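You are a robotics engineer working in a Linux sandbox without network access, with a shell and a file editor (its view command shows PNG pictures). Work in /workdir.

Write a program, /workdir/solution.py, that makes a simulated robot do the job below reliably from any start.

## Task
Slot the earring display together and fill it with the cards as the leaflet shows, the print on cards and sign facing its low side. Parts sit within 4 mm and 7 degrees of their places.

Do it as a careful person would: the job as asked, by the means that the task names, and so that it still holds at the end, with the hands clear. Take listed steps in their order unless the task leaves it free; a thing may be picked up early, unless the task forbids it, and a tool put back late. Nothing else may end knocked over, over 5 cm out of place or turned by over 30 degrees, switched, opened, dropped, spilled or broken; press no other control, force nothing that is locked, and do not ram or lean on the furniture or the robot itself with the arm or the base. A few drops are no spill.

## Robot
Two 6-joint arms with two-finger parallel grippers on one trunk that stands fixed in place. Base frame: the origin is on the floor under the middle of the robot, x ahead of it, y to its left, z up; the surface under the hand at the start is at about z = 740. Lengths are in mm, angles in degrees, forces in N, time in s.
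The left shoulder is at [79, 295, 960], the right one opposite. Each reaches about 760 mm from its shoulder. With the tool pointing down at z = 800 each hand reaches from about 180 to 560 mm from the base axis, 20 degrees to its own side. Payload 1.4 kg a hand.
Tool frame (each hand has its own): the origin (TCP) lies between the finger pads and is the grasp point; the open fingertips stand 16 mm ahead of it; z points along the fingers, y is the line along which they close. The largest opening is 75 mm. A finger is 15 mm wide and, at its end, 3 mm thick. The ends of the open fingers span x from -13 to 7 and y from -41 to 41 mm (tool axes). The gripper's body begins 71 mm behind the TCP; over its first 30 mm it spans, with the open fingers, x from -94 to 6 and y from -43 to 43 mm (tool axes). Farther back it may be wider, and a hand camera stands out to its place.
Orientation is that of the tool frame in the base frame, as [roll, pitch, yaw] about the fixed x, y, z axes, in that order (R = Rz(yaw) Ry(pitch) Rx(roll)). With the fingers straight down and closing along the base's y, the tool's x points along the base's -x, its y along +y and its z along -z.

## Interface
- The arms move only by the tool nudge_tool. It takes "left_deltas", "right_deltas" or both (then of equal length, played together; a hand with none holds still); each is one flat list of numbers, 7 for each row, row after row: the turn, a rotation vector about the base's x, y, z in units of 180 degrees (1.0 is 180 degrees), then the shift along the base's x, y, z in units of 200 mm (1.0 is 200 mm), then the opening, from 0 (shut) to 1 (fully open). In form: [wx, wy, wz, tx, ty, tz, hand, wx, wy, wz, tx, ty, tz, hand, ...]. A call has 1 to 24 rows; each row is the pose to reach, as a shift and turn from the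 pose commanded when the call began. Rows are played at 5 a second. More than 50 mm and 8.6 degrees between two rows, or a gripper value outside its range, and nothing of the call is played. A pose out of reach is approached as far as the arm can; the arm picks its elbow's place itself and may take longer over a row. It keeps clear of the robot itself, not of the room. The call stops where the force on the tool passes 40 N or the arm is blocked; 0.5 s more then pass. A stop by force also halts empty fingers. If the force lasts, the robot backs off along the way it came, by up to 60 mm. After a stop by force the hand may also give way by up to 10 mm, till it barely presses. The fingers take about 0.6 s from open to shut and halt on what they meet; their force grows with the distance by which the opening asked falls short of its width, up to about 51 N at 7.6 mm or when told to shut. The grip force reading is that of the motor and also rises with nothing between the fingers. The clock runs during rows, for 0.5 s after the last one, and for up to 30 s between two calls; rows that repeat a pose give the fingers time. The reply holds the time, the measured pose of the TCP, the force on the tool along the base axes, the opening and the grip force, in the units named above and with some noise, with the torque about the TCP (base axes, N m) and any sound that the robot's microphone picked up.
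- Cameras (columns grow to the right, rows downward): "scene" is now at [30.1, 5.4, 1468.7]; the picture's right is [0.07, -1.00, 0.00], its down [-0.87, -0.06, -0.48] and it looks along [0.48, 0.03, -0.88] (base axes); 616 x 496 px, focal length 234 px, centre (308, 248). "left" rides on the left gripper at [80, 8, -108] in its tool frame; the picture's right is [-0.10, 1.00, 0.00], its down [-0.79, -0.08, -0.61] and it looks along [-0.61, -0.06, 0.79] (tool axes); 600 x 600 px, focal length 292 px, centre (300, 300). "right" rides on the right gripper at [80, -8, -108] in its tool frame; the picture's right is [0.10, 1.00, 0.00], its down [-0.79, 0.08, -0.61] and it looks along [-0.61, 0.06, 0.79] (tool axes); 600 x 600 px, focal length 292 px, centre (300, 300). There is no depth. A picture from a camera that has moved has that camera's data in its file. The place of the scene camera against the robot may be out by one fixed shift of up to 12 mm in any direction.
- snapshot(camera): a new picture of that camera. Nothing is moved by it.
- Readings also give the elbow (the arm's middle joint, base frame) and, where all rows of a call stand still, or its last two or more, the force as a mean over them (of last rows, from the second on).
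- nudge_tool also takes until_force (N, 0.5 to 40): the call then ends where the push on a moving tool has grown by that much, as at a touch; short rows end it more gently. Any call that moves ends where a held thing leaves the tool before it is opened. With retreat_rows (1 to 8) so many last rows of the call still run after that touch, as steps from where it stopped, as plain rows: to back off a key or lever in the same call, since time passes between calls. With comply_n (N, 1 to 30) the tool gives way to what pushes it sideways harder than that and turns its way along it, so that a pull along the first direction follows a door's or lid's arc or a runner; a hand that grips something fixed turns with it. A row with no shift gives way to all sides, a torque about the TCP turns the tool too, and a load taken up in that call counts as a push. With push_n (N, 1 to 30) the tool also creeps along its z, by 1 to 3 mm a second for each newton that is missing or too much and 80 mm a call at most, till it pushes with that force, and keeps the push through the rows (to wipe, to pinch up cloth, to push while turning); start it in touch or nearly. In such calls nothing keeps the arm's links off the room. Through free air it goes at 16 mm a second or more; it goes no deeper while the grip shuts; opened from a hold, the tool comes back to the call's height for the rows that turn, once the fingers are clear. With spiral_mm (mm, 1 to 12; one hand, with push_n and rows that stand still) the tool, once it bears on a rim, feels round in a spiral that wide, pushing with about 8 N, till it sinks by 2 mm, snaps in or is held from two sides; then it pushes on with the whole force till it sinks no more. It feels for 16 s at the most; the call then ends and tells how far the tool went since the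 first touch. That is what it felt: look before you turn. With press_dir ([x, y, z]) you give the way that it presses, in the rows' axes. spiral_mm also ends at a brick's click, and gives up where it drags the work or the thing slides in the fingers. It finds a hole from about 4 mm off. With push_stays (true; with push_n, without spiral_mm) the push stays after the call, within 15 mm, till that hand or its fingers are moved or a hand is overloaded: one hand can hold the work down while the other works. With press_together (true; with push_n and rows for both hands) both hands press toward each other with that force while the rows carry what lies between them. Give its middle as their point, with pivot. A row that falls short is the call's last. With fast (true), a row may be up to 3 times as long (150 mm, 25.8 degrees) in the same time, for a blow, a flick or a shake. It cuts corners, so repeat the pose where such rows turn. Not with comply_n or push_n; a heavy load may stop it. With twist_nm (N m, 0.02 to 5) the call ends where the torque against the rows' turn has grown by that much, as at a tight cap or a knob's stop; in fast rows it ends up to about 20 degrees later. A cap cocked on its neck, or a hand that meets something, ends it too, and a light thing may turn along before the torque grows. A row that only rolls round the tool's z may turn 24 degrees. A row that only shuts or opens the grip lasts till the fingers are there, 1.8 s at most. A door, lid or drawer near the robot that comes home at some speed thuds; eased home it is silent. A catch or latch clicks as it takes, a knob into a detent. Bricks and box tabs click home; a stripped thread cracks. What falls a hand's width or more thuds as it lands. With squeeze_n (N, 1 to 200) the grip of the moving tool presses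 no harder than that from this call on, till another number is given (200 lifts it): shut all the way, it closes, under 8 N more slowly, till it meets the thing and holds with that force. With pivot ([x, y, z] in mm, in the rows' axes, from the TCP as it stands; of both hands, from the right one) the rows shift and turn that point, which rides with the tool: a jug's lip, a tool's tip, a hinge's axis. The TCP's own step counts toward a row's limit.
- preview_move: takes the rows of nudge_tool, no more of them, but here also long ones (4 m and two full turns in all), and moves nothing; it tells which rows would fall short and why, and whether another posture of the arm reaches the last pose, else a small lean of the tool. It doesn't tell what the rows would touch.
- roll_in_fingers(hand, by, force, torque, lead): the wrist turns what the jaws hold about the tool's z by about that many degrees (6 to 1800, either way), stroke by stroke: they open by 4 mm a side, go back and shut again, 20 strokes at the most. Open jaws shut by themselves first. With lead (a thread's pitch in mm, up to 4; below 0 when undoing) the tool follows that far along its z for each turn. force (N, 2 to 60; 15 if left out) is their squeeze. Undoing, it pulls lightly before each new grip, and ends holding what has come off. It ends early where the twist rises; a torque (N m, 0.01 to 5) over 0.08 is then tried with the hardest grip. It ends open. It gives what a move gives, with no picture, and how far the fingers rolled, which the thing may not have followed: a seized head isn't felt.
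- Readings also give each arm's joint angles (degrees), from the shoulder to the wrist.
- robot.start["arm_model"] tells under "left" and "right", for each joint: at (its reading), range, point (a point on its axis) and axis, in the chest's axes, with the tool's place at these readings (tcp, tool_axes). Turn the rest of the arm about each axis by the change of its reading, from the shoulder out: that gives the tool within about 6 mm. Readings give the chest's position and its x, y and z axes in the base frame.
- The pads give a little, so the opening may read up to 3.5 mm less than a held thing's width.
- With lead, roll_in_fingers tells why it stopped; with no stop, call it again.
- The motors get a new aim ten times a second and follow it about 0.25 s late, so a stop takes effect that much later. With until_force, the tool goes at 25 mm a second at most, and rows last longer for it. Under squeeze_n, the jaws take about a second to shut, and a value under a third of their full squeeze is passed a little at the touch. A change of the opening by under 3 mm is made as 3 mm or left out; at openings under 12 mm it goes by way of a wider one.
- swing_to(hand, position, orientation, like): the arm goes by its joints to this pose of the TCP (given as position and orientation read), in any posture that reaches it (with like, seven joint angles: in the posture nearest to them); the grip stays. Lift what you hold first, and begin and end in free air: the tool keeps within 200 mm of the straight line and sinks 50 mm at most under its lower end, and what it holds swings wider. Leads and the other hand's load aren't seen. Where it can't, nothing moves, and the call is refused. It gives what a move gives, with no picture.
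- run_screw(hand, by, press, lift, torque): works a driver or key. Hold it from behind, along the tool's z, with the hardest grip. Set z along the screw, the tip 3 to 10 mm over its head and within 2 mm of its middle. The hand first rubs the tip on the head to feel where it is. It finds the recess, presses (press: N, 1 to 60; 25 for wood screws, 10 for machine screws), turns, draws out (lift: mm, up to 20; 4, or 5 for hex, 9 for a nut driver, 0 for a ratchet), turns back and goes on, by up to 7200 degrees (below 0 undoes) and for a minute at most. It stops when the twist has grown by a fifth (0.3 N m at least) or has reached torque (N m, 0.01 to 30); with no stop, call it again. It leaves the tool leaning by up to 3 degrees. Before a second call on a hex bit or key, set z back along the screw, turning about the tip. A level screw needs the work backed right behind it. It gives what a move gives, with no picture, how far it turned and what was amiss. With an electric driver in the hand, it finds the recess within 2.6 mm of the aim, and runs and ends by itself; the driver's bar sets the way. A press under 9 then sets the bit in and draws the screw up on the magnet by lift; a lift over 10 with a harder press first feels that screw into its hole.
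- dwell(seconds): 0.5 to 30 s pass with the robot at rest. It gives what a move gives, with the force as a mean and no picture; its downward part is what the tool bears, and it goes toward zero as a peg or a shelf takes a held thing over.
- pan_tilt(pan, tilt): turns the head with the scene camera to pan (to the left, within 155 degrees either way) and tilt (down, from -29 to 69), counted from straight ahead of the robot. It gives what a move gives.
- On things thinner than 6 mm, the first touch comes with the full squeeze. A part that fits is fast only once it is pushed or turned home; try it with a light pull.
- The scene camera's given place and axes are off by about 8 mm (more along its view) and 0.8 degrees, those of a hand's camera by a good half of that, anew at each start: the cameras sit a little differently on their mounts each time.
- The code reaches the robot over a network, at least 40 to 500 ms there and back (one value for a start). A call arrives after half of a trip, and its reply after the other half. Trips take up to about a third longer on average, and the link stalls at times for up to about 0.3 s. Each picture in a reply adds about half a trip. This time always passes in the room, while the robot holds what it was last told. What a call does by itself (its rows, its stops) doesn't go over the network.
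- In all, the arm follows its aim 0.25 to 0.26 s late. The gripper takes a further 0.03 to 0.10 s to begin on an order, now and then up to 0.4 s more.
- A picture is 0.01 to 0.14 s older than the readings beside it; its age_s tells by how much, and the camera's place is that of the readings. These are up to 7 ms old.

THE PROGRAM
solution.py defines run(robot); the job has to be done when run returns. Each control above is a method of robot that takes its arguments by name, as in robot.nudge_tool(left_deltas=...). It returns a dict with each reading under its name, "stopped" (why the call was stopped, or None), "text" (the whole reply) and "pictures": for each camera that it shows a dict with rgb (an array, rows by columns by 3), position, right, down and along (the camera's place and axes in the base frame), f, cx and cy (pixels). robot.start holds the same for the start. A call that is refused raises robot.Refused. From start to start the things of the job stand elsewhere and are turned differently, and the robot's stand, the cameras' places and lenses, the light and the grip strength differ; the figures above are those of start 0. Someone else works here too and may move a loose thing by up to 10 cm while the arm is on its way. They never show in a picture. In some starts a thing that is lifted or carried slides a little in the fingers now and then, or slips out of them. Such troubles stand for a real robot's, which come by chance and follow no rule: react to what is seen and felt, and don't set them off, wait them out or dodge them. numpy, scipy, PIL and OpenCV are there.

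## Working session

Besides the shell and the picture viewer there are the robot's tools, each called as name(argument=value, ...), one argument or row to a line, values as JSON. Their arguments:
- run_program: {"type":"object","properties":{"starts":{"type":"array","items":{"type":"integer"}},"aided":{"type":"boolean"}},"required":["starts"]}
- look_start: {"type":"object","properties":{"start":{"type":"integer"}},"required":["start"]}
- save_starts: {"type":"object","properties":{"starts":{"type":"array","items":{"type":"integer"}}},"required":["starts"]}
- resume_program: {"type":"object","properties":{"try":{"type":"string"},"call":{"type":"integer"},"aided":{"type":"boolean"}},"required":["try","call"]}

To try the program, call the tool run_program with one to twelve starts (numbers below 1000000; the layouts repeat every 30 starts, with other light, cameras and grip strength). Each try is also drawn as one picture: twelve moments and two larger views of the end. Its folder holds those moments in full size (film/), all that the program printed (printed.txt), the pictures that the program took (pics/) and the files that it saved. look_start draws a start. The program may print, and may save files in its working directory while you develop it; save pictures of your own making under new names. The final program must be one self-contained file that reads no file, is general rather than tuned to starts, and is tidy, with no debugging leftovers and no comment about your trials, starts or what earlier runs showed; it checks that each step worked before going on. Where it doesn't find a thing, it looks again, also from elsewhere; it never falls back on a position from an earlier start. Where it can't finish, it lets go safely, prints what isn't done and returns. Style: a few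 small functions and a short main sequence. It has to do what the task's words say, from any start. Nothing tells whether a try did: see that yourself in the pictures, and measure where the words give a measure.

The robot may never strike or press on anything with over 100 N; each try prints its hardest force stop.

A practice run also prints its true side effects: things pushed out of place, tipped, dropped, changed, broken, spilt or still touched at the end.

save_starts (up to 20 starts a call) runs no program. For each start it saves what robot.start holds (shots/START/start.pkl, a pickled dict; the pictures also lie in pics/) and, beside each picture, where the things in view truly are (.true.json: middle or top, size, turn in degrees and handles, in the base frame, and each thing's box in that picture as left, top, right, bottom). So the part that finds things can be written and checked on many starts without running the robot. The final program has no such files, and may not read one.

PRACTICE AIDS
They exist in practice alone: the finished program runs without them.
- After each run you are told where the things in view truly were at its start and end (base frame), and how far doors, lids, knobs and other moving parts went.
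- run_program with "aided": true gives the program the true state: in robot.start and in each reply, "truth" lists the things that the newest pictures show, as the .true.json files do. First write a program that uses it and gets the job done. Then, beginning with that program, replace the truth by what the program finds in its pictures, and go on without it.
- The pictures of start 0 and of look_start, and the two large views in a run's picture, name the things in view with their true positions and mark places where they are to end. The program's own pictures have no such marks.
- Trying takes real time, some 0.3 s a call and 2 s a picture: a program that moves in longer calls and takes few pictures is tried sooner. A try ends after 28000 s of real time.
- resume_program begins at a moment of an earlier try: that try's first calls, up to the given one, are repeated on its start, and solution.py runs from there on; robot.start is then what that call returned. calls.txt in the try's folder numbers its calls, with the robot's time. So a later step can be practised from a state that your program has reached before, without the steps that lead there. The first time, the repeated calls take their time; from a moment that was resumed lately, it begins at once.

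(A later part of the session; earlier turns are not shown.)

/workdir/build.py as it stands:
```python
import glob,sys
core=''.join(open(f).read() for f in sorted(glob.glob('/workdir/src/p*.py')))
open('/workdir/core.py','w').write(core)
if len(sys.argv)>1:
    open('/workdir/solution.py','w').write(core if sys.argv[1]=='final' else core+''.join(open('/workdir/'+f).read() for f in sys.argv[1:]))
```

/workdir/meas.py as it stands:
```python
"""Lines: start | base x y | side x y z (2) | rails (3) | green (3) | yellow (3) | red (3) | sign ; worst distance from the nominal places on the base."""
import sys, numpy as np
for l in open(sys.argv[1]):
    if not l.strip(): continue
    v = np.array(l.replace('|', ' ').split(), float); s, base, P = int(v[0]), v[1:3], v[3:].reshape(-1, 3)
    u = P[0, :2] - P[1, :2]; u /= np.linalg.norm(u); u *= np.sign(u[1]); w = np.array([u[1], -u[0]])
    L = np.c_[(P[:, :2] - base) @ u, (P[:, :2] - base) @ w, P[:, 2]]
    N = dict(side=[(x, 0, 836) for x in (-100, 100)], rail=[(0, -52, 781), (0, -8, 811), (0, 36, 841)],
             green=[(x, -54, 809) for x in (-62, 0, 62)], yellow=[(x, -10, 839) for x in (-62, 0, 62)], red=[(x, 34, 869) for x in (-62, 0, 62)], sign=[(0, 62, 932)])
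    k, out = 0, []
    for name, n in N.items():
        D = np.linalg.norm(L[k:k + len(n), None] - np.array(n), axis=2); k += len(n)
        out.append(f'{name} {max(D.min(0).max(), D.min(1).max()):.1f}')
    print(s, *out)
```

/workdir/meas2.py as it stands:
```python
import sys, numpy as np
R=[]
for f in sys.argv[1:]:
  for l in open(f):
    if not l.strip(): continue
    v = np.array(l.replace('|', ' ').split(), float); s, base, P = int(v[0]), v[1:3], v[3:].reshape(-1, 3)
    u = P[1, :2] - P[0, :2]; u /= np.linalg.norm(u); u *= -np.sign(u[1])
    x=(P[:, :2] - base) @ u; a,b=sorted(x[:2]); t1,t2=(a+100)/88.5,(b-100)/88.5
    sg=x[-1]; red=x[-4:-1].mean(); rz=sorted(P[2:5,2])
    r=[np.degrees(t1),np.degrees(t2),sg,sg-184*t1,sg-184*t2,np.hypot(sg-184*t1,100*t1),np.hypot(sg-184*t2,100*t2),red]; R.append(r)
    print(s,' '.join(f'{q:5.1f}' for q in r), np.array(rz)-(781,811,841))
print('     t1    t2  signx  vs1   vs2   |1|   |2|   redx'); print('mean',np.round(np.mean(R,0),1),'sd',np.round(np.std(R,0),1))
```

run_program(
  starts=[137,140,141,134,152,153,154,156,157,158,159,160],
)

```text
start 137: the program ran to its end; ended at 2351 s after 1332 calls; force stops 0; side effects: none; picture: runs/051_start137/film.png
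truly, at the start (base frame, mm): display base middle [516.0, -67.0, 751.0], turned 35.0 degrees; stepped side middle [548.0, -300.0, 834.0], turned -92.0 degrees; stepped side middle [546.0, -352.0, 834.0], turned -92.0 degrees; slotted rail middle [289.0, 227.0, 749.0], turned -87.0 degrees; slotted rail middle [290.0, -247.0, 749.0], turned -100.0 degrees; slotted rail middle [344.0, 47.0, 749.0], turned -89.0 degrees; green earring card middle [522.0, 235.0, 775.0], turned -117.0 degrees; green earring card middle [500.0, 320.0, 775.0], turned -117.0 degrees; green earring card middle [543.0, 149.0, 775.0], turned -117.0 degrees; yellow earring card middle [440.0, 202.0, 775.0], turned -117.0 degrees; yellow earring card middle [604.0, 267.0, 775.0], turned -117.0 degrees; yellow earring card middle [552.0, 293.0, 775.0], turned -117.0 degrees; red earring card middle [573.0, 208.0, 775.0], turned -117.0 degrees; red earring card middle [491.0, 176.0, 775.0], turned -117.0 degrees; red earring card middle [470.0, 261.0, 775.0], turned -117.0 degrees; blue sign middle [550.0, -248.0, 768.0], turned 178.0 degrees
truly, at the end (base frame, mm): display base middle [377.0, -61.0, 751.0], turned 69.0 degrees; stepped side middle [413.0, 31.0, 836.0], turned -111.0 degrees; stepped side middle [341.0, -154.0, 836.0], turned -111.0 degrees; slotted rail middle [370.0, -59.0, 811.0], turned 69.0 degrees; slotted rail middle [411.0, -74.0, 841.0], turned -111.0 degrees; slotted rail middle [329.0, -42.0, 781.0], turned 69.0 degrees; green earring card middle [325.0, -40.0, 809.0], turned -111.0 degrees; green earring card middle [348.0, 18.0, 809.0], turned -111.0 degrees; green earring card middle [303.0, -98.0, 809.0], turned -111.0 degrees; yellow earring card middle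 [343.0, -115.0, 839.0], turned -111.0 degrees; yellow earring card middle [388.0, 1.0, 839.0], turned -111.0 degrees; yellow earring card middle [368.0, -57.0, 839.0], turned -111.0 degrees; red earring card middle [407.0, -73.0, 869.0], turned -111.0 degrees; red earring card middle [429.0, -15.0, 869.0], turned -111.0 degrees; red earring card middle [385.0, -131.0, 869.0], turned -111.0 degrees; blue sign middle [435.0, -82.0, 932.0], turned -111.0 degrees
done t 2350 real 2577 []

start 140: the program ran to its end; ended at 1688 s after 1080 calls; force stops 0; side effects: none; picture: runs/051_start140/film.png
truly, at the start (base frame, mm): display base middle [511.0, -51.0, 751.0], turned -86.0 degrees; stepped side middle [439.0, -312.0, 834.0], turned -96.0 degrees; stepped side middle [434.0, -363.0, 834.0], turned -96.0 degrees; slotted rail middle [287.0, 202.0, 749.0], turned 86.0 degrees; slotted rail middle [285.0, -42.0, 749.0], turned -83.0 degrees; slotted rail middle [348.0, -27.0, 749.0], turned -90.0 degrees; green earring card middle [505.0, 222.0, 775.0], turned -121.0 degrees; green earring card middle [489.0, 309.0, 775.0], turned -121.0 degrees; green earring card middle [521.0, 136.0, 775.0], turned -121.0 degrees; yellow earring card middle [422.0, 195.0, 775.0], turned -121.0 degrees; yellow earring card middle [589.0, 249.0, 775.0], turned -121.0 degrees; yellow earring card middle [539.0, 279.0, 775.0], turned -121.0 degrees; red earring card middle [555.0, 193.0, 775.0], turned -121.0 degrees; red earring card middle [472.0, 165.0, 775.0], turned -121.0 degrees; red earring card middle [455.0, 252.0, 775.0], turned -121.0 degrees; blue sign middle [444.0, -260.0, 768.0], turned 174.0 degrees
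truly, at the end (base frame, mm): display base middle [393.0, -91.0, 751.0], turned -90.0 degrees; stepped side middle [393.0, 9.0, 836.0], turned -90.0 degrees; stepped side middle [392.0, -191.0, 836.0], turned -91.0 degrees; slotted rail middle [429.0, -92.0, 841.0], turned 90.0 degrees; slotted rail middle [385.0, -92.0, 811.0], turned -91.0 degrees; slotted rail middle [341.0, -91.0, 781.0], turned 89.0 degrees; green earring card middle [337.0, -91.0, 809.0], turned -91.0 degrees; green earring card middle [337.0, -28.0, 809.0], turned -91.0 degrees; green earring card middle [336.0, -153.0, 809.0], turned -91.0 degrees; yellow earring card middle [381.0, -154.0, 839.0], turned -91.0 degrees; yellow earring card middle [384.0, -91.0, 839.0], turned -91.0 degrees; yellow earring card middle [383.0, -30.0, 839.0], turned -91.0 degrees; red earring card middle [425.0, -30.0, 869.0], turned -90.0 degrees; red earring card middle [424.0, -154.0, 869.0], turned -90.0 degrees; red earring card middle [425.0, -92.0, 869.0], turned -90.0 degrees; blue sign middle [454.0, -91.0, 932.0], turned -90.0 degrees
done t 1687 real 1837 []

start 141: the program ran to its end; ended at 1666 s after 1083 calls; force stops 0; side effects: none; picture: runs/051_start141/film.png
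truly, at the start (base frame, mm): display base middle [455.0, -122.0, 751.0], turned -8.0 degrees; stepped side middle [486.0, -381.0, 834.0], turned -84.0 degrees; stepped side middle [491.0, -433.0, 834.0], turned -84.0 degrees; slotted rail middle [223.0, 114.0, 749.0], turned 102.0 degrees; slotted rail middle [233.0, -169.0, 749.0], turned -94.0 degrees; slotted rail middle [287.0, 21.0, 749.0], turned -87.0 degrees; green earring card middle [408.0, 179.0, 775.0], turned -90.0 degrees; green earring card middle [350.0, 246.0, 775.0], turned -90.0 degrees; green earring card middle [465.0, 113.0, 775.0], turned -90.0 degrees; yellow earring card middle [349.0, 114.0, 775.0], turned -90.0 degrees; yellow earring card middle [466.0, 245.0, 775.0], turned -90.0 degrees; yellow earring card middle [408.0, 245.0, 775.0], turned -90.0 degrees; red earring card middle [466.0, 179.0, 775.0], turned -90.0 degrees; red earring card middle [407.0, 113.0, 775.0], turned -90.0 degrees; red earring card middle [350.0, 180.0, 775.0], turned -90.0 degrees; blue sign middle [481.0, -329.0, 768.0], turned -174.0 degrees
truly, at the end (base frame, mm): display base middle [427.0, -94.0, 751.0], turned -93.0 degrees; stepped side middle [432.0, 4.0, 836.0], turned -93.0 degrees; stepped side middle [422.0, -194.0, 836.0], turned -93.0 degrees; slotted rail middle [375.0, -92.0, 781.0], turned 87.0 degrees; slotted rail middle [463.0, -97.0, 841.0], turned -93.0 degrees; slotted rail middle [419.0, -94.0, 811.0], turned -93.0 degrees; green earring card middle [370.0, -153.0, 809.0], turned -92.0 degrees; green earring card middle [371.0, -91.0, 809.0], turned -93.0 degrees; green earring card middle [375.0, -29.0, 809.0], turned -93.0 degrees; yellow earring card middle [412.0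, -155.0, 839.0], turned -93.0 degrees; yellow earring card middle [415.0, -94.0, 839.0], turned -93.0 degrees; yellow earring card middle [418.0, -32.0, 839.0], turned -93.0 degrees; red earring card middle [466.0, -34.0, 869.0], turned -93.0 degrees; red earring card middle [456.0, -158.0, 869.0], turned -93.0 degrees; red earring card middle [459.0, -97.0, 869.0], turned -93.0 degrees; blue sign middle [489.0, -98.0, 932.0], turned -93.0 degrees
done t 1666 real 1951 []

start 134: the program ran to its end; ended at 2022 s after 1334 calls; force stops 0; side effects: none; picture: runs/051_start134/film.png
truly, at the start (base frame, mm): display base middle [384.0, -53.0, 751.0], turned -89.0 degrees; stepped side middle [410.0, -308.0, 834.0], turned -112.0 degrees; stepped side middle [391.0, -357.0, 834.0], turned -112.0 degrees; slotted rail middle [275.0, 214.0, 749.0], turned 110.0 degrees; slotted rail middle [219.0, -28.0, 749.0], turned -94.0 degrees; slotted rail middle [578.0, -15.0, 749.0], turned 111.0 degrees; green earring card middle [426.0, 200.0, 775.0], turned -90.0 degrees; green earring card middle [368.0, 266.0, 775.0], turned -90.0 degrees; green earring card middle [484.0, 134.0, 775.0], turned -90.0 degrees; yellow earring card middle [368.0, 134.0, 775.0], turned -90.0 degrees; yellow earring card middle [484.0, 266.0, 775.0], turned -90.0 degrees; yellow earring card middle [426.0, 266.0, 775.0], turned -90.0 degrees; red earring card middle [484.0, 200.0, 775.0], turned -90.0 degrees; red earring card middle [426.0, 134.0, 775.0], turned -90.0 degrees; red earring card middle [368.0, 200.0, 775.0], turned -90.0 degrees; blue sign middle [429.0, -260.0, 768.0], turned 158.0 degrees
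truly, at the end (base frame, mm): display base middle [379.0, -61.0, 751.0], turned -94.0 degrees; stepped side middle [387.0, 37.0, 836.0], turned -94.0 degrees; stepped side middle [372.0, -160.0, 836.0], turned -94.0 degrees; slotted rail middle [371.0, -60.0, 811.0], turned 86.0 degrees; slotted rail middle [415.0, -64.0, 841.0], turned -94.0 degrees; slotted rail middle [327.0, -57.0, 781.0], turned -94.0 degrees; green earring card middle [323.0, -118.0, 809.0], turned -94.0 degrees; green earring card middle [332.0, 5.0, 809.0], turned -94.0 degrees; green earring card middle [325.0, -56.0, 809.0], turned -94.0 degrees; yellow earring card middle [364.0, -122.0, 839.0], turned -94.0 degrees; yellow earring card middle [372.0, 2.0, 839.0], turned -94.0 degrees; yellow earring card middle [367.0, -60.0, 839.0], turned -94.0 degrees; red earring card middle [420.0, -2.0, 869.0], turned -94.0 degrees; red earring card middle [413.0, -63.0, 869.0], turned -94.0 degrees; red earring card middle [406.0, -126.0, 869.0], turned -94.0 degrees; blue sign middle [441.0, -65.0, 932.0], turned -94.0 degrees
done t 2021 real 2218 []

start 152: the program ran to its end; ended at 2104 s after 1280 calls; force stops 0; side effects: none; picture: runs/051_start152/film.png
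truly, at the start (base frame, mm): display base middle [553.0, 49.0, 751.0], turned -107.0 degrees; stepped side middle [584.0, -238.0, 834.0], turned -93.0 degrees; stepped side middle [581.0, -290.0, 834.0], turned -93.0 degrees; slotted rail middle [620.0, 407.0, 749.0], turned 82.0 degrees; slotted rail middle [352.0, 3.0, 749.0], turned -88.0 degrees; slotted rail middle [398.0, 160.0, 749.0], turned -90.0 degrees; green earring card middle [497.0, 326.0, 775.0], turned -90.0 degrees; green earring card middle [439.0, 391.0, 775.0], turned -90.0 degrees; green earring card middle [556.0, 260.0, 775.0], turned -90.0 degrees; yellow earring card middle [440.0, 259.0, 775.0], turned -90.0 degrees; yellow earring card middle [555.0, 392.0, 775.0], turned -90.0 degrees; yellow earring card middle [497.0, 392.0, 775.0], turned -90.0 degrees; red earring card middle [555.0, 326.0, 775.0], turned -90.0 degrees; red earring card middle [498.0, 260.0, 775.0], turned -90.0 degrees; red earring card middle [439.0, 325.0, 775.0], turned -90.0 degrees; blue sign middle [586.0, -186.0, 768.0], turned 177.0 degrees
truly, at the end (base frame, mm): display base middle [402.0, -19.0, 751.0], turned -105.0 degrees; stepped side middle [427.0, 76.0, 836.0], turned -105.0 degrees; stepped side middle [377.0, -116.0, 836.0], turned -105.0 degrees; slotted rail middle [352.0, -6.0, 781.0], turned -105.0 degrees; slotted rail middle [437.0, -29.0, 841.0], turned -105.0 degrees; slotted rail middle [394.0, -18.0, 811.0], turned -105.0 degrees; green earring card middle [351.0, -6.0, 809.0], turned -105.0 degrees; green earring card middle [364.0, 55.0, 809.0], turned -105.0 degrees; green earring card middle [333.0, -66.0, 809.0], turned -105.0 degrees; yellow earring card middle [375.0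, -76.0, 839.0], turned -105.0 degrees; yellow earring card middle [407.0, 42.0, 839.0], turned -105.0 degrees; yellow earring card middle [392.0, -17.0, 839.0], turned -105.0 degrees; red earring card middle [450.0, 31.0, 869.0], turned -105.0 degrees; red earring card middle [417.0, -88.0, 869.0], turned -105.0 degrees; red earring card middle [433.0, -28.0, 869.0], turned -105.0 degrees; blue sign middle [462.0, -35.0, 932.0], turned -104.0 degrees
done t 2103 real 2424 []

start 153: the program ran to its end; ended at 1674 s after 1077 calls; force stops 0; side effects: none; picture: runs/051_start153/film.png
truly, at the start (base frame, mm): display base middle [488.0, 23.0, 751.0], turned 149.0 degrees; stepped side middle [354.0, -226.0, 834.0], turned -99.0 degrees; stepped side middle [346.0, -277.0, 834.0], turned -99.0 degrees; slotted rail middle [249.0, 292.0, 749.0], turned -84.0 degrees; slotted rail middle [250.0, 38.0, 749.0], turned -79.0 degrees; slotted rail middle [317.0, 236.0, 749.0], turned -89.0 degrees; green earring card middle [444.0, 298.0, 775.0], turned -78.0 degrees; green earring card middle [374.0, 351.0, 775.0], turned -78.0 degrees; green earring card middle [515.0, 246.0, 775.0], turned -78.0 degrees; yellow earring card middle [401.0, 222.0, 775.0], turned -78.0 degrees; yellow earring card middle [488.0, 375.0, 775.0], turned -78.0 degrees; yellow earring card middle [431.0, 363.0, 775.0], turned -78.0 degrees; red earring card middle [501.0, 310.0, 775.0], turned -78.0 degrees; red earring card middle [458.0, 234.0, 775.0], turned -78.0 degrees; red earring card middle [388.0, 287.0, 775.0], turned -78.0 degrees; blue sign middle [362.0, -175.0, 768.0], turned 171.0 degrees
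truly, at the end (base frame, mm): display base middle [401.0, -23.0, 751.0], turned 82.0 degrees; stepped side middle [415.0, 75.0, 836.0], turned -98.0 degrees; stepped side middle [387.0, -121.0, 836.0], turned -98.0 degrees; slotted rail middle [349.0, -16.0, 781.0], turned 82.0 degrees; slotted rail middle [436.0, -28.0, 841.0], turned -98.0 degrees; slotted rail middle [393.0, -22.0, 811.0], turned -98.0 degrees; green earring card middle [345.0, -16.0, 809.0], turned -98.0 degrees; green earring card middle [336.0, -76.0, 809.0], turned -98.0 degrees; green earring card middle [354.0, 46.0, 809.0], turned -98.0 degrees; yellow earring card middle [380.0, -82.0, 839.0], turned -98.0 degrees; yellow earring card middle [401.0, 39.0, 839.0], turned -98.0 degrees; yellow earring card middle [389.0, -21.0, 839.0], turned -98.0 degrees; red earring card middle [441.0, 34.0, 869.0], turned -98.0 degrees; red earring card middle [424.0, -89.0, 869.0], turned -98.0 degrees; red earring card middle [432.0, -27.0, 869.0], turned -98.0 degrees; blue sign middle [463.0, -31.0, 932.0], turned -98.0 degrees
done t 1673 real 1991 []

start 154: the program ran to its end; ended at 2430 s after 1301 calls; force stops 0; side effects: none; picture: runs/051_start154/film.png
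truly, at the start (base frame, mm): display base middle [462.0, -201.0, 751.0], turned 2.0 degrees; stepped side middle [451.0, -406.0, 834.0], turned -104.0 degrees; stepped side middle [439.0, -456.0, 834.0], turned -104.0 degrees; slotted rail middle [218.0, 110.0, 749.0], turned -87.0 degrees; slotted rail middle [244.0, -239.0, 749.0], turned 97.0 degrees; slotted rail middle [341.0, 43.0, 749.0], turned -95.0 degrees; green earring card middle [506.0, 114.0, 775.0], turned -117.0 degrees; green earring card middle [485.0, 199.0, 775.0], turned -117.0 degrees; green earring card middle [528.0, 29.0, 775.0], turned -117.0 degrees; yellow earring card middle [425.0, 82.0, 775.0], turned -117.0 degrees; yellow earring card middle [588.0, 146.0, 775.0], turned -117.0 degrees; yellow earring card middle [537.0, 173.0, 775.0], turned -117.0 degrees; red earring card middle [558.0, 87.0, 775.0], turned -117.0 degrees; red earring card middle [476.0, 55.0, 775.0], turned -117.0 degrees; red earring card middle [455.0, 141.0, 775.0], turned -117.0 degrees; blue sign middle [464.0, -355.0, 768.0], turned 166.0 degrees
truly, at the end (base frame, mm): display base middle [355.0, -122.0, 751.0], turned -82.0 degrees; stepped side middle [341.0, -24.0, 836.0], turned -82.0 degrees; stepped side middle [370.0, -221.0, 836.0], turned -82.0 degrees; slotted rail middle [304.0, -130.0, 781.0], turned -82.0 degrees; slotted rail middle [347.0, -123.0, 812.0], turned -82.0 degrees; slotted rail middle [391.0, -117.0, 841.0], turned -82.0 degrees; green earring card middle [311.0, -191.0, 809.0], turned -82.0 degrees; green earring card middle [291.0, -68.0, 809.0], turned -82.0 degrees; green earring card middle [300.0, -130.0, 809.0], turned -82.0 degrees; yellow earring card middle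 [352.0, -185.0, 840.0], turned -82.0 degrees; yellow earring card middle [334.0, -62.0, 839.0], turned -82.0 degrees; yellow earring card middle [343.0, -123.0, 839.0], turned -82.0 degrees; red earring card middle [378.0, -56.0, 869.0], turned -82.0 degrees; red earring card middle [387.0, -118.0, 869.0], turned -82.0 degrees; red earring card middle [396.0, -180.0, 869.0], turned -82.0 degrees; blue sign middle [417.0, -112.0, 932.0], turned -82.0 degrees
done t 2430 real 2623 []

start 156: the program ran to its end; ended at 1907 s after 1084 calls; force stops 0; side effects: none; picture: runs/051_start156/film.png
truly, at the start (base frame, mm): display base middle [565.0, -168.0, 751.0], turned -115.0 degrees; stepped side middle [477.0, -440.0, 834.0], turned -83.0 degrees; stepped side middle [484.0, -491.0, 834.0], turned -83.0 degrees; slotted rail middle [333.0, 77.0, 749.0], turned 91.0 degrees; slotted rail middle [338.0, -200.0, 749.0], turned -84.0 degrees; slotted rail middle [393.0, -21.0, 749.0], turned -89.0 degrees; green earring card middle [528.0, 145.0, 775.0], turned -101.0 degrees; green earring card middle [484.0, 221.0, 775.0], turned -101.0 degrees; green earring card middle [571.0, 69.0, 775.0], turned -101.0 degrees; yellow earring card middle [458.0, 92.0, 775.0], turned -101.0 degrees; yellow earring card middle [598.0, 198.0, 775.0], turned -101.0 degrees; yellow earring card middle [541.0, 210.0, 775.0], turned -101.0 degrees; red earring card middle [584.0, 133.0, 775.0], turned -101.0 degrees; red earring card middle [515.0, 80.0, 775.0], turned -101.0 degrees; red earring card middle [471.0, 156.0, 775.0], turned -101.0 degrees; blue sign middle [471.0, -388.0, 768.0], turned -173.0 degrees
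truly, at the end (base frame, mm): display base middle [427.0, -96.0, 751.0], turned -95.0 degrees; stepped side middle [435.0, 2.0, 836.0], turned -95.0 degrees; stepped side middle [419.0, -196.0, 836.0], turned -95.0 degrees; slotted rail middle [419.0, -96.0, 811.0], turned -95.0 degrees; slotted rail middle [463.0, -100.0, 841.0], turned -95.0 degrees; slotted rail middle [375.0, -92.0, 781.0], turned 85.0 degrees; green earring card middle [371.0, -91.0, 809.0], turned -95.0 degrees; green earring card middle [367.0, -153.0, 809.0], turned -95.0 degrees; green earring card middle [376.0, -30.0, 809.0], turned -95.0 degrees; yellow earring card middle [411.0, -158.0, 839.0], turned -95.0 degrees; yellow earring card middle [424.0, -34.0, 839.0], turned -95.0 degrees; yellow earring card middle [417.0, -95.0, 839.0], turned -95.0 degrees; red earring card middle [464.0, -38.0, 869.0], turned -95.0 degrees; red earring card middle [459.0, -100.0, 869.0], turned -95.0 degrees; red earring card middle [455.0, -161.0, 869.0], turned -95.0 degrees; blue sign middle [489.0, -102.0, 932.0], turned -95.0 degrees
done t 1906 real 2028 []

start 157: the program ran to its end; ended at 1929 s after 1201 calls; force stops 0; side effects: none; picture: runs/051_start157/film.png
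truly, at the start (base frame, mm): display base middle [465.0, -55.0, 751.0], turned -67.0 degrees; stepped side middle [391.0, -315.0, 834.0], turned -85.0 degrees; stepped side middle [395.0, -367.0, 834.0], turned -85.0 degrees; slotted rail middle [348.0, 231.0, 749.0], turned 91.0 degrees; slotted rail middle [301.0, -72.0, 749.0], turned -80.0 degrees; slotted rail middle [690.0, 229.0, 749.0], turned 72.0 degrees; green earring card middle [501.0, 237.0, 775.0], turned -92.0 degrees; green earring card middle [446.0, 305.0, 775.0], turned -92.0 degrees; green earring card middle [557.0, 169.0, 775.0], turned -92.0 degrees; yellow earring card middle [441.0, 173.0, 775.0], turned -92.0 degrees; yellow earring card middle [562.0, 301.0, 775.0], turned -92.0 degrees; yellow earring card middle [504.0, 303.0, 775.0], turned -92.0 degrees; red earring card middle [559.0, 235.0, 775.0], turned -92.0 degrees; red earring card middle [499.0, 171.0, 775.0], turned -92.0 degrees; red earring card middle [443.0, 239.0, 775.0], turned -92.0 degrees; blue sign middle [386.0, -263.0, 768.0], turned -175.0 degrees
truly, at the end (base frame, mm): display base middle [433.0, -98.0, 751.0], turned -91.0 degrees; stepped side middle [435.0, 1.0, 836.0], turned -91.0 degrees; stepped side middle [430.0, -197.0, 836.0], turned -91.0 degrees; slotted rail middle [425.0, -98.0, 811.0], turned 89.0 degrees; slotted rail middle [469.0, -99.0, 841.0], turned -91.0 degrees; slotted rail middle [381.0, -97.0, 781.0], turned -91.0 degrees; green earring card middle [375.0, -158.0, 809.0], turned -91.0 degrees; green earring card middle [379.0, -34.0, 809.0], turned -91.0 degrees; green earring card middle [377.0, -96.0, 809.0], turned -91.0 degrees; yellow earring card middle [419.0, -159.0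, 839.0], turned -91.0 degrees; yellow earring card middle [426.0, -35.0, 839.0], turned -91.0 degrees; yellow earring card middle [422.0, -97.0, 839.0], turned -91.0 degrees; red earring card middle [463.0, -161.0, 869.0], turned -91.0 degrees; red earring card middle [465.0, -98.0, 869.0], turned -91.0 degrees; red earring card middle [466.0, -36.0, 869.0], turned -91.0 degrees; blue sign middle [495.0, -98.0, 932.0], turned -91.0 degrees
done t 1929 real 2188 []

start 158: the program ran to its end; ended at 2009 s after 1329 calls; force stops 0; side effects: none; picture: runs/051_start158/film.png
truly, at the start (base frame, mm): display base middle [504.0, -42.0, 751.0], turned 95.0 degrees; stepped side middle [480.0, -314.0, 834.0], turned -89.0 degrees; stepped side middle [481.0, -366.0, 834.0], turned -89.0 degrees; slotted rail middle [243.0, 145.0, 749.0], turned -104.0 degrees; slotted rail middle [223.0, -166.0, 749.0], turned -92.0 degrees; slotted rail middle [325.0, -112.0, 749.0], turned -70.0 degrees; green earring card middle [411.0, 213.0, 775.0], turned -104.0 degrees; green earring card middle [370.0, 291.0, 775.0], turned -104.0 degrees; green earring card middle [451.0, 135.0, 775.0], turned -104.0 degrees; yellow earring card middle [339.0, 163.0, 775.0], turned -104.0 degrees; yellow earring card middle [483.0, 263.0, 775.0], turned -104.0 degrees; yellow earring card middle [427.0, 277.0, 775.0], turned -104.0 degrees; red earring card middle [467.0, 199.0, 775.0], turned -104.0 degrees; red earring card middle [395.0, 149.0, 775.0], turned -104.0 degrees; red earring card middle [354.0, 227.0, 775.0], turned -104.0 degrees; blue sign middle [479.0, -262.0, 768.0], turned -179.0 degrees
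truly, at the end (base frame, mm): display base middle [390.0, -75.0, 751.0], turned 88.0 degrees; stepped side middle [393.0, 23.0, 836.0], turned -92.0 degrees; stepped side middle [386.0, -177.0, 836.0], turned -92.0 degrees; slotted rail middle [425.0, -78.0, 841.0], turned -92.0 degrees; slotted rail middle [382.0, -75.0, 811.0], turned -92.0 degrees; slotted rail middle [338.0, -73.0, 781.0], turned -92.0 degrees; green earring card middle [331.0, -134.0, 809.0], turned -92.0 degrees; green earring card middle [338.0, -11.0, 809.0], turned -92.0 degrees; green earring card middle [334.0, -72.0, 809.0], turned -92.0 degrees; yellow earring card middle [375.0, -137.0, 839.0], turned -92.0 degrees; yellow earring card middle [379.0, -75.0, 839.0], turned -92.0 degrees; yellow earring card middle [382.0, -13.0, 839.0], turned -92.0 degrees; red earring card middle [424.0, -16.0, 869.0], turned -92.0 degrees; red earring card middle [423.0, -78.0, 869.0], turned -92.0 degrees; red earring card middle [419.0, -140.0, 869.0], turned -92.0 degrees; blue sign middle [452.0, -79.0, 932.0], turned -92.0 degrees
done t 2009 real 2391 []

start 159: the program ran to its end; ended at 2029 s after 1152 calls; force stops 0; side effects: none; picture: runs/051_start159/film.png
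truly, at the start (base frame, mm): display base middle [484.0, -21.0, 751.0], turned 9.0 degrees; stepped side middle [447.0, -218.0, 834.0], turned -94.0 degrees; stepped side middle [443.0, -269.0, 834.0], turned -94.0 degrees; slotted rail middle [244.0, 274.0, 749.0], turned -96.0 degrees; slotted rail middle [282.0, -131.0, 749.0], turned 99.0 degrees; slotted rail middle [323.0, 190.0, 749.0], turned -91.0 degrees; green earring card middle [431.0, 267.0, 775.0], turned -86.0 degrees; green earring card middle [369.0, 328.0, 775.0], turned -86.0 degrees; green earring card middle [494.0, 205.0, 775.0], turned -86.0 degrees; yellow earring card middle [378.0, 197.0, 775.0], turned -86.0 degrees; yellow earring card middle [484.0, 337.0, 775.0], turned -86.0 degrees; yellow earring card middle [426.0, 332.0, 775.0], turned -86.0 degrees; red earring card middle [489.0, 271.0, 775.0], turned -86.0 degrees; red earring card middle [436.0, 201.0, 775.0], turned -86.0 degrees; red earring card middle [373.0, 262.0, 775.0], turned -86.0 degrees; blue sign middle [451.0, -166.0, 768.0], turned 176.0 degrees
truly, at the end (base frame, mm): display base middle [387.0, 0.0, 751.0], turned 82.0 degrees; stepped side middle [402.0, 99.0, 836.0], turned -98.0 degrees; stepped side middle [373.0, -97.0, 836.0], turned -98.0 degrees; slotted rail middle [379.0, 2.0, 811.0], turned 82.0 degrees; slotted rail middle [423.0, -4.0, 841.0], turned 82.0 degrees; slotted rail middle [336.0, 8.0, 781.0], turned -98.0 degrees; green earring card middle [340.0, 70.0, 809.0], turned -98.0 degrees; green earring card middle [324.0, -52.0, 809.0], turned -98.0 degrees; green earring card middle [335.0, 9.0, 809.0], turned -98.0 degrees; yellow earring card middle [367.0, -59.0, 839.0],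 turned -98.0 degrees; yellow earring card middle [384.0, 64.0, 839.0], turned -98.0 degrees; yellow earring card middle [375.0, 3.0, 839.0], turned -98.0 degrees; red earring card middle [420.0, -4.0, 869.0], turned -98.0 degrees; red earring card middle [410.0, -65.0, 869.0], turned -98.0 degrees; red earring card middle [429.0, 57.0, 869.0], turned -98.0 degrees; blue sign middle [449.0, -9.0, 932.0], turned -98.0 degrees
done t 2029 real 2151 []

start 160: the program ran to its end; ended at 1817 s after 1003 calls; force stops 0; side effects: none; picture: runs/051_start160/film.png
truly, at the start (base frame, mm): display base middle [473.0, -74.0, 751.0], turned 163.0 degrees; stepped side middle [409.0, -331.0, 834.0], turned -95.0 degrees; stepped side middle [404.0, -383.0, 834.0], turned -95.0 degrees; slotted rail middle [246.0, 110.0, 749.0], turned -97.0 degrees; slotted rail middle [237.0, -177.0, 749.0], turned -94.0 degrees; slotted rail middle [302.0, 99.0, 749.0], turned -94.0 degrees; green earring card middle [452.0, 186.0, 775.0], turned -99.0 degrees; green earring card middle [405.0, 260.0, 775.0], turned -99.0 degrees; green earring card middle [499.0, 112.0, 775.0], turned -99.0 degrees; yellow earring card middle [384.0, 130.0, 775.0], turned -99.0 degrees; yellow earring card middle [520.0, 242.0, 775.0], turned -99.0 degrees; yellow earring card middle [462.0, 251.0, 775.0], turned -99.0 degrees; red earring card middle [509.0, 177.0, 775.0], turned -99.0 degrees; red earring card middle [442.0, 121.0, 775.0], turned -99.0 degrees; red earring card middle [395.0, 195.0, 775.0], turned -99.0 degrees; blue sign middle [413.0, -279.0, 768.0], turned 175.0 degrees
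truly, at the end (base frame, mm): display base middle [394.0, -98.0, 751.0], turned 95.0 degrees; stepped side middle [385.0, 1.0, 836.0], turned -85.0 degrees; stepped side middle [404.0, -198.0, 836.0], turned -85.0 degrees; slotted rail middle [430.0, -95.0, 841.0], turned -85.0 degrees; slotted rail middle [386.0, -99.0, 811.0], turned -85.0 degrees; slotted rail middle [343.0, -102.0, 781.0], turned 95.0 degrees; green earring card middle [344.0, -165.0, 809.0], turned -85.0 degrees; green earring card middle [333.0, -40.0, 809.0], turned -85.0 degrees; green earring card middle [338.0, -102.0, 809.0], turned -85.0 degrees; yellow earring card middle [390.0, -161.0, 839.0], turned -85.0 degrees; yellow earring card middle [381.0, -38.0, 839.0], turned -85.0 degrees; yellow earring card middle [384.0, -99.0, 839.0], turned -85.0 degrees; red earring card middle [420.0, -33.0, 869.0], turned -85.0 degrees; red earring card middle [426.0, -95.0, 869.0], turned -85.0 degrees; red earring card middle [434.0, -156.0, 869.0], turned -84.0 degrees; blue sign middle [456.0, -91.0, 932.0], turned -85.0 degrees
done t 1816 real 2031 []
```

```bash
cd /workdir && python3 build.py final && cat > t051.txt <<'E'
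137|377 -61|413 31 836 341 -154 836|370 -59 811 411 -74 841 329 -42 781|325 -40 809 348 18 809 303 -98 809|343 -115 839 388 1 839 368 -57 839|407 -73 869 429 -15 869 385 -131 869|435 -82 932
140|393 -91|393 9 836 392 -191 836|429 -92 841 385 -92 811 341 -91 781|337 -91 809 337 -28 809 336 -153 809|381 -154 839 384 -91 839 383 -30 839|425 -30 869 424 -154 869 425 -92 869|454 -91 932
141|427 -94|432 4 836 422 -194 836|375 -92 781 463 -97 841 419 -94 811|370 -153 809 371 -91 809 375 -29 809|412 -155 839 415 -94 839 418 -32 839|466 -34 869 456 -158 869 459 -97 869|489 -98 932
134|379 -61|387 37 836 372 -160 836|371 -60 811 415 -64 841 327 -57 781|323 -118 809 332 5 809 325 -56 809|364 -122 839 372 2 839 367 -60 839|420 -2 869 413 -63 869 406 -126 869|441 -65 932
152|402 -19|427 76 836 377 -116 836|352 -6 781 437 -29 841 394 -18 811|351 -6 809 364 55 809 333 -66 809|375 -76 839 407 42 839 392 -17 839|450 31 869 417 -88 869 433 -28 869|462 -35 932
153|401 -23|415 75 836 387 -121 836|349 -16 781 436 -28 841 393 -22 811|345 -16 809 336 -76 809 354 46 809|380 -82 839 401 39 839 389 -21 839|441 34 869 424 -89 869 432 -27 869|463 -31 932
154|355 -122|341 -24 836 370 -221 836|304 -130 781 347 -123 812 391 -117 841|311 -191 809 291 -68 809 300 -130 809|352 -185 840 334 -62 839 343 -123 839|378 -56 869 387 -118 869 396 -180 869|417 -112 932
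156|427 -96|435 2 836 419 -196 836|419 -96 811 463 -100 841 375 -92 781|371 -91 809 367 -153 809 376 -30 809|411 -158 839 424 -34 839 417 -95 839|464 -38 869 459 -100 869 455 -161 869|489 -102 932
157|433 -98|435 1 836 430 -197 836|425 -98 811 469 -99 841 381 -97 781|375 -158 809 379 -34 809 377 -96 809|419 -159 839 426 -35 839 422 -97 839|463 -161 869 465 -98 869 466 -36 869|495 -98 932
158|390 -75|393 23 836 386 -177 836|425 -78 841 382 -75 811 338 -73 781|331 -134 809 338 -11 809 334 -72 809|375 -137 839 379 -75 839 382 -13 839|424 -16 869 423 -78 869 419 -140 869|452 -79 932
159|387 0|402 99 836 373 -97 836|379 2 811 423 -4 841 336 8 781|340 70 809 324 -52 809 335 9 809|367 -59 839 384 64 839 375 3 839|420 -4 869 410 -65 869 429 57 869|449 -9 932
160|394 -98|385 1 836 404 -198 836|430 -95 841 386 -99 811 343 -102 781|344 -165 809 333 -40 809 338 -102 809|390 -161 839 381 -38 839 384 -99 839|420 -33 869 426 -95 869 434 -156 869|456 -91 932
E
python3 meas.py t051.txt; python3 meas2.py t051.txt; for s in 137 140 141 134 152 153 154 156 157 158 159 160; do echo "== $s"; grep -E "sight|squared|RESEAT|TROUBLE|STEP [48]|pressed.*\] \[.*->.*lean" runs/051_start$s/log.txt | sed -E 's/ -> .* r-?[0-9.]+ / -> /; s/ call.*//; s/ lifts.* x\[/ x[/' | cut -c1-100 | awk '{printf "%s | ", $0} END {print ""}' | sed -E 's/ +/ /g; s/[0-9]+ t[0-9]+ sight/S/g; s/\[-?0.0 -?0.0 (-[0-9.]+)\]/\1/g; s/\[(-?[0-9.]+) -?0.0 -?0.0\]/\1/g'; done
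```

```text
137 side 1.2 rail 1.0 green 2.2 yellow 2.2 red 2.2 sign 1.5
140 side 0.5 rail 1.0 green 2.7 yellow 2.0 red 2.8 sign 1.0
141 side 1.9 rail 1.2 green 2.1 yellow 2.2 red 2.3 sign 0.9
134 side 1.8 rail 0.4 green 2.7 yellow 2.0 red 2.4 sign 0.7
152 side 1.8 rail 1.0 green 1.4 yellow 1.8 red 2.3 sign 0.4
153 side 1.0 rail 0.6 green 2.9 yellow 2.5 red 2.8 sign 1.0
154 side 1.1 rail 1.0 green 1.6 yellow 2.4 red 2.3 sign 1.2
156 side 1.7 rail 1.1 green 2.3 yellow 2.1 red 2.3 sign 1.0
157 side 1.1 rail 0.3 green 2.5 yellow 2.5 red 2.7 sign 1.6
158 side 2.1 rail 2.0 green 3.1 yellow 2.9 red 3.4 sign 1.8
159 side 2.0 rail 1.3 green 2.8 yellow 2.6 red 2.0 sign 0.7
160 side 0.7 rail 1.2 green 2.5 yellow 2.9 red 2.0 sign 1.1
137   0.8  -0.2  -1.5  -4.0  -0.9   4.2   0.9   0.3 [0. 0. 0.]
140   0.0   0.0  -0.3  -0.3  -0.3   0.3   0.3   0.8 [0. 0. 0.]
141   1.2   0.1   0.9  -3.0   0.6   3.7   0.6   0.6 [0. 0. 0.]
134   1.1  -0.5  -0.7  -4.2   0.8   4.6   1.2   0.1 [0. 0. 0.]
152   1.1   0.1   0.4  -3.3   0.0   3.9   0.2   1.1 [0. 0. 0.]
153   0.7  -0.7  -0.8  -2.9   1.2   3.1   1.7  -0.1 [0. 0. 0.]
154   0.7   0.1  -0.9  -3.0  -1.1   3.2   1.1   0.7 [0. 1. 0.]
156   1.1   0.2   1.0  -2.5   0.3   3.1   0.5   1.1 [0. 0. 0.]
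157   0.6  -0.6  -1.6  -3.6   0.4   3.8   1.2  -0.5 [0. 0. 0.]
158   1.3   1.3   1.8  -2.2  -2.5   3.1   3.4   1.9 [0. 0. 0.]
159  -0.1  -1.3  -0.2   0.1   4.0   0.2   4.6  -0.8 [0. 0. 0.]
160   0.4   0.3  -1.1  -2.3  -2.1   2.4   2.2  -0.2 [0. 0. 0.]
     t1    t2  signx  vs1   vs2   |1|   |2|   redx
mean [ 0.7 -0.1 -0.2 -2.6  0.   3.   1.5  0.4] sd [0.4 0.6 1.  1.3 1.6 1.3 1.3 0.7]
== 137
 squared -14.0 -7.8 -> lean-1.0 | squared -14.0 6.4 -> lean1.3 | squared -14.0 -8.3 -> lean-1.3 | squared [0.1 0.0 -14.0] 9.5 -> lean2.9 | squared -14.0 -10.0 -> lean-2.6 | pressed [4.8 -0.0 -2.0] -11.9 -> lean0.4 | pressed [2.2 -0.0 -2.0] -16.1 -> lean0.5 | RESEAT rail [0.9 0.0 1.4 -0.0 0.9 -0.3] | pressed [4.8 0.0 -2.0] -7.0 -> lean0.7 | S 0 -1.79 x[-3.0 -1.6 -0.8] | S 1 -2.22 x[-2.8 -1.4 -0.7] | RESEAT rail [-0.2 0.4 -0.6 -0.2 0.1 -0.1] | squared -14.0 6.6 -> lean0.5 | squared -14.0 -5.4 -> lean-0.8 | squared -14.0 7.2 -> lean0.8 | squared -14.0 -8.5 -> lean-1.9 | squared -14.0 10.0 -> lean2.3 | RESEAT rail [0.3 0.1 7.4 0.5 4.2 0.1] | pressed -2.0 -7.0 -> lean0.6 | S 0 0.39 x[0.7 0.7 0.7] | S 1 0.06 x[0.6 0.9 0.8] | STEP 4 set_cards | S 0 0.13 x[0.3 0.5 -0.4] | S 1 -0.20 x[0.4 0.4 -0.5] | STEP 8 set_sign | S 0 0.44 x[0.3 0.4 -0.7 -1.2] | S 1 -0.15 x[0.4 0.3 -0.7 -1.8] | 
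== 140
 squared -14.0 8.2 -> lean1.0 | squared -14.0 -6.3 -> lean0.4 | pressed [3.5 0.0 -2.0] -7.0 -> lean0.3 | S 0 -0.12 x[0.9 1.0 -0.1] | S 1 0.25 x[1.0 1.0 -0.1] | STEP 4 set_cards | RESEAT yellow card [-0.9 -0.2 2.5 1.5 -0.2 0.2] | S 0 -0.07 x[0.2 0.8 -0.3] | S 1 -0.21 x[0.1 0.8 -0.4] | STEP 8 set_sign | S 0 -0.39 x[0.0 0.5 -0.6 0.0] | S 1 0.12 x[0.1 0.7 -0.4 -0.6] | 
== 141
 squared [-0.1 0.0 -14.0] -6.6 -> lean1.0 | squared [-0.1 0.0 -14.0] -6.2 -> lean1.0 | squared [-0.1 0.0 -14.0] -7.5 -> lean0.6 | squared [-0.1 0.0 -14.0] -8.1 -> lean-0.2 | S 0 0.29 x[-0.2 0.1 0.1] | S 1 -1.12 x[-0.2 0.0 0.1] | STEP 4 set_cards | S 0 -0.04 x[-0.1 -1.0 -0.1] | S 1 -0.02 x[0.5 -0.0 -0.1] | STEP 8 set_sign | S 0 0.52 x[0.8 -0.0 -0.5 -0.2] | S 1 -0.03 x[0.8 0.3 -0.3 -0.4] | 
== 134
 pressed [-3.6 -0.0 -2.0] -7.0 -> lean1.3 | squared -14.0 -5.7 -> lean1.3 | squared -14.0 -7.0 -> lean0.9 | squared -14.0 -7.5 -> lean0.4 | pressed -2.0 -11.9 -> lean-1.1 | pressed -2.0 -16.1 -> lean-1.7 | RESEAT rail [0.4 0.2 2.2 0.2 -1.8 -0.2] | pressed -2.0 -7.0 -> lean-0.1 | RESEAT rail [0.7 -0.1 3.9 0.9 1.5 0.0] | pressed [4.8 0.0 -2.0] -7.0 -> lean-1.2 | RESEAT rail [0.4 0.1 1.7 -0.1 -1.1 -0.0] | pressed -2.0 -7.0 -> lean-0.1 | RESEAT rail [0.4 0.3 2.5 0.3 1.5 -0.2] | pressed [4.8 0.0 -2.0] -7.0 -> lean-1.2 | RESEAT rail [-0.2 0.0 4.1 -0.1 2.5 -0.1] | pressed [3.2 0.0 -2.0] -7.0 -> lean1.9 | S 0 1.52 x[1.8 2.3 0.0] | S 1 2.33 x[2.0 2.2 0.3] | RESEAT rail [-0.8 -0.0 -0.2 -0.1 0.0 0.0] | squared -14.0 -5.4 -> lean1.1 | squared [-0.1 0.0 -14.0] -6.5 -> lean0.3 | S 0 1.45 x[1.4 2.1 -0.1] | S 1 2.08 x[1.7 2.3 0.1] | RESEAT rail [-0.9 0.3 -0.2 0.3 -0.0 -0.0] | squared -14.0 -5.6 -> lean1.1 | squared -14.0 -6.6 -> lean1.3 | squared -14.0 -8.2 -> lean1.2 | squared -14.0 -9.2 -> lean-0.3 | RESEAT rail [0.9 0.1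 2.8 0.0 -1.4 -0.0] | pressed [-4.8 -0.0 -2.0] -7.0 -> lean-0.5 | RESEAT rail [-0.2 -0.3 3.2 -0.3 -2.0 -0.1] | pressed [-4.8 -0.0 -2.0] -7.0 -> lean0.5 | S 0 1.21 x[1.0 0.2 -0.4] | S 1 0.24 x[1.2 0.4 -0.5] | STEP 4 set_cards | S 0 1.17 x[0.6 0.0 -0.2] | S 1 -0.28 x[0.7 -0.0 -0.2] | STEP 8 set_sign | S 0 0.84 x[0.5 -0.2 -0.4 -0.4] | S 1 -0.13 x[0.7 -0.0 0.0 -0.7] | 
== 152
 squared -14.0 -5.2 -> lean1.1 | squared -14.0 -6.5 -> lean-0.9 | squared -14.0 7.4 -> lean1.0 | squared [-0.1 0.0 -14.0] -9.0 -> lean-1.2 | squared -14.0 10.0 -> lean2.0 | RESEAT rail [-0.3 0.0 2.5 -0.0 -1.3 -0.1] | pressed [-4.8 0.0 -2.0] -7.0 -> lean2.0 | S 0 2.62 x[2.8 1.6 0.6] | S 1 1.81 x[2.8 1.4 0.6] | RESEAT rail [-0.2 0.7 -0.4 0.4 0.1 0.1] | squared -14.0 -7.1 -> lean1.1 | squared -14.0 -6.5 -> lean0.7 | squared -14.0 -6.9 -> lean0.3 | RESEAT rail [-0.1 0.4 2.3 -0.3 -1.3 -0.0] | pressed [-4.8 0.0 -2.0] -7.0 -> lean0.5 | pressed [-4.8 0.0 -2.0] -11.9 -> lean0.4 | RESEAT rail [-0.1 -0.1 2.1 -0.9 -1.0 -0.0] | pressed [-4.8 0.0 -2.0] -7.0 -> lean0.6 | S 0 3.05 x[1.3 0.6 -0.4] | S 1 0.23 x[1.3 0.5 -0.4] | RESEAT rail [0.5 1.0 -0.6 0.7 -0.1 -0.1] | squared -14.0 -4.2 -> lean0.4 | S 0 1.07 x[0.6 -0.2 -1.0] | S 1 0.20 x[1.1 0.3 -0.3] | STEP 4 set_cards | S 0 1.44 x[1.1 0.8 0.1] | S 1 0.25 x[1.1 0.9 0.2] | STEP 8 set_sign | squared [0.2 0.0 -12.0] -2.7 -> lean0.8 | squared [0.1 0.0 -12.0] -3.2 -> lean0.5 | S 0 0.67 x[0.3 0.3 0.1 1.1] | S 1 0.11 x[1.2 0.8 -0.1 1.6] | 
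== 153
 pressed [1.6 -0.0 -2.0] -11.9 -> lean1.6 | squared -14.0 -6.3 -> lean1.4 | squared -14.0 -7.2 -> lean0.9 | squared -14.0 -7.4 -> lean0.8 | squared [0.1 0.0 -14.0] -8.6 -> lean0.7 | squared [0.1 0.0 -14.0] -9.6 -> lean0.2 | S 0 1.21 x[-0.1 0.0 -0.4] | S 1 -0.44 x[0.2 0.1 -0.3] | STEP 4 set_cards | RESEAT side [-0.5 0.4 1.1 2.8 -1.1 0.0] | S 0 0.26 x[0.0 0.1 -0.1] | S 1 -0.49 x[0.1 -0.0 -0.1] | STEP 8 set_sign | S 0 0.31 x[-0.2 -0.4 -0.3 -1.1] | S 1 -0.11 x[0.1 -0.3 -0.1 -0.8] | 
== 154
 S 0 1.85 x[1.7 1.2 0.6] | S 1 0.88 x[2.0 1.1 0.6] | RESEAT rail [0.1 -0.3 0.2 -3.2 0.0 0.1] | squared [-0.1 0.0 -14.0] -5.2 -> lean0.8 | squared [-0.1 0.0 -14.0] -6.0 -> lean0.4 | RESEAT rail [0.0 0.0 1.5 -1.1 -0.6 0.2] | pressed [-4.8 0.0 -2.0] -7.0 -> lean0.2 | RESEAT rail [0.1 0.2 1.4 -0.0 -0.8 0.0] | pressed [-4.8 0.0 -2.0] -7.0 -> lean0.6 | S 0 2.11 x[0.8 0.5 -0.4] | S 1 0.31 x[1.0 0.8 -0.2] | RESEAT rail [0.1 0.5 -0.7 0.1 -0.1 0.1] | S 0 2.68 x[0.9 0.9 -0.7] | S 1 0.34 x[1.0 0.5 -0.3] | RESEAT rail [-0.3 0.4 -0.6 0.0 0.3 0.1] | squared -14.0 -4.5 -> lean0.5 | STEP 4 set_cards | S 0 0.86 x[0.9 0.5 -0.3] | S 1 0.44 x[0.9 0.3 -0.1] | STEP 8 set_sign | squared -12.0 -2.4 -> lean0.6 | S 0 0.56 x[0.3 -0.1 -0.0 -1.1] | S 1 -0.46 x[0.5 0.0 0.1 -1.6] | 
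== 156
 squared -14.0 -8.4 -> lean0.5 | S 0 1.13 x[0.3 0.0 -0.5] | S 1 -0.09 x[0.5 0.5 -0.2] | STEP 4 set_cards | S 0 1.35 x[1.0 0.7 0.1] | S 1 -0.25 x[0.8 0.4 -0.2] | STEP 8 set_sign | S 0 0.79 x[0.7 0.2 -0.3 0.9] | S 1 0.19 x[0.8 -0.0 0.1 0.2] | 
== 157
 squared -14.0 -5.3 -> lean0.5 | RESEAT rail [0.5 -0.1 1.9 0.3 -1.0 -0.1] | pressed -2.0 -7.0 -> lean-0.3 | RESEAT rail [0.1 0.0 2.8 0.1 1.6 0.0] | pressed [4.8 0.0 -2.0] -7.0 -> lean0.2 | TROUBLE the left arm fell short | TROUBLE the left arm fell short | S 0 0.42 x[-0.0 -0.1 -0.1] | S 1 -0.42 x[0.1 -0.2 -0.0] | STEP 4 set_cards | S 0 0.68 x[-0.1 -0.2 -0.3] | S 1 -0.29 x[-0.1 -0.4 -0.3] | STEP 8 set_sign | S 0 0.02 x[-0.4 -0.4 -0.5 -0.9] | S 1 -0.41 x[-0.3 -0.2 -0.2 -1.3] | 
== 158
 squared -14.0 -6.4 -> lean0.8 | squared -14.0 -5.8 -> lean0.6 | squared -14.0 -6.8 -> lean-0.1 | S 0 2.78 x[3.5 1.9 0.7] | S 1 2.08 x[3.5 2.1 0.9] | RESEAT rail [0.2 0.7 0.6 4.4 -0.2 -0.0] | squared -14.0 -6.7 -> lean1.5 | squared -14.0 -7.4 -> lean1.4 | squared -14.0 -8.5 -> lean1.4 | squared -14.0 -9.7 -> lean1.3 | squared -14.0 -10.0 -> lean0.9 | RESEAT rail [0.2 -0.0 2.5 -0.0 -1.4 0.0] | pressed [-4.8 0.0 -2.0] -7.0 -> lean1.1 | S 0 1.42 x[1.7 0.8 0.5] | S 1 0.58 x[1.7 0.8 0.5] | RESEAT rail [0.1 0.2 -0.4 0.2 0.1 -0.1] | squared -14.0 -4.5 -> lean0.4 | RESEAT rail [-0.2 0.0 1.5 -1.9 -0.6 0.1] | pressed [-4.8 0.0 -2.0] -7.0 -> lean0.8 | S 0 1.44 x[1.3 0.6 -0.4] | S 1 0.47 x[1.3 0.5 -0.3] | RESEAT rail [-0.2 0.3 -0.4 0.3 0.1 -0.1] | squared -14.0 -4.1 -> lean0.4 | STEP 4 set_cards | S 0 1.76 x[1.5 0.8 0.3] | S 1 0.35 x[1.5 0.8 0.4] | STEP 8 set_sign | S 0 1.39 x[1.8 0.6 0.2 0.6] | S 1 2.09 x[2.1 1.0 0.5 0.4] | RESEAT sign [-2.0 0.8 0.0 0.1 0.0 0.2] | squared -12.0 -3.0 -> lean1.1 | squared -12.0 -3.5 -> lean1.0 | squared -12.0 -4.1 -> lean0.6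 | S 0 1.31 x[1.5 0.6 -0.0 1.1] | S 1 2.63 x[1.9 1.0 0.6 1.1] | RESEAT sign [-1.8 0.5 0.3 -0.3 -0.1 0.2] | squared -12.0 -3.6 -> lean1.7 | squared -12.0 -4.2 -> lean1.6 | squared -12.0 -4.8 -> lean1.0 | 
== 159
 squared -14.0 5.9 -> lean-1.4 | squared -14.0 7.2 -> lean-1.4 | squared -14.0 8.4 -> lean-0.4 | RESEAT rail [-0.3 0.4 1.3 0.0 0.7 -0.2] | pressed -2.0 -7.0 -> lean0.2 | RESEAT rail [-0.2 -0.0 2.8 -0.1 -1.5 0.1] | pressed [-4.8 -0.0 -2.0] -7.0 -> lean0.2 | RESEAT rail [-0.3 0.1 1.5 0.6 1.1 0.2] | pressed [3.1 -0.0 -2.0] -7.0 -> lean0.3 | S 0 0.62 x[0.3 0.7 -0.5] | S 1 -0.42 x[0.1 0.8 -0.5] | STEP 4 set_cards | RESEAT rail [-0.9 0.3 1.8 -0.0 -0.9 -0.0] | pressed [-3.8 -0.0 -2.0] -7.0 -> lean0.2 | S 0 -0.16 x[-0.7 -0.4 -0.1] | S 1 -0.98 x[-0.6 -0.3 -0.3] | STEP 8 set_sign | S 0 0.10 x[-0.8 -0.7 -0.6 -0.3] | S 1 -0.68 x[-0.5 -0.6 -0.3 -0.4] | 
== 160
 squared -14.0 -5.1 -> lean1.0 | squared -14.0 -6.4 -> lean1.1 | squared -14.0 -7.8 -> lean0.9 | squared -14.0 -8.8 -> lean0.8 | squared -14.0 -9.8 -> lean0.6 | S 0 0.70 x[-0.1 -0.7 -1.3] | S 1 -0.15 x[-0.2 -0.6 -1.1] | STEP 4 set_cards | S 0 0.05 x[0.1 0.0 -1.1] | S 1 0.28 x[0.1 0.0 -1.3] | STEP 8 set_sign | S 0 -0.28 x[-0.1 -0.3 -1.7 -1.0] | S 1 0.17 x[-0.1 -0.3 -1.4 -1.7] | 
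```

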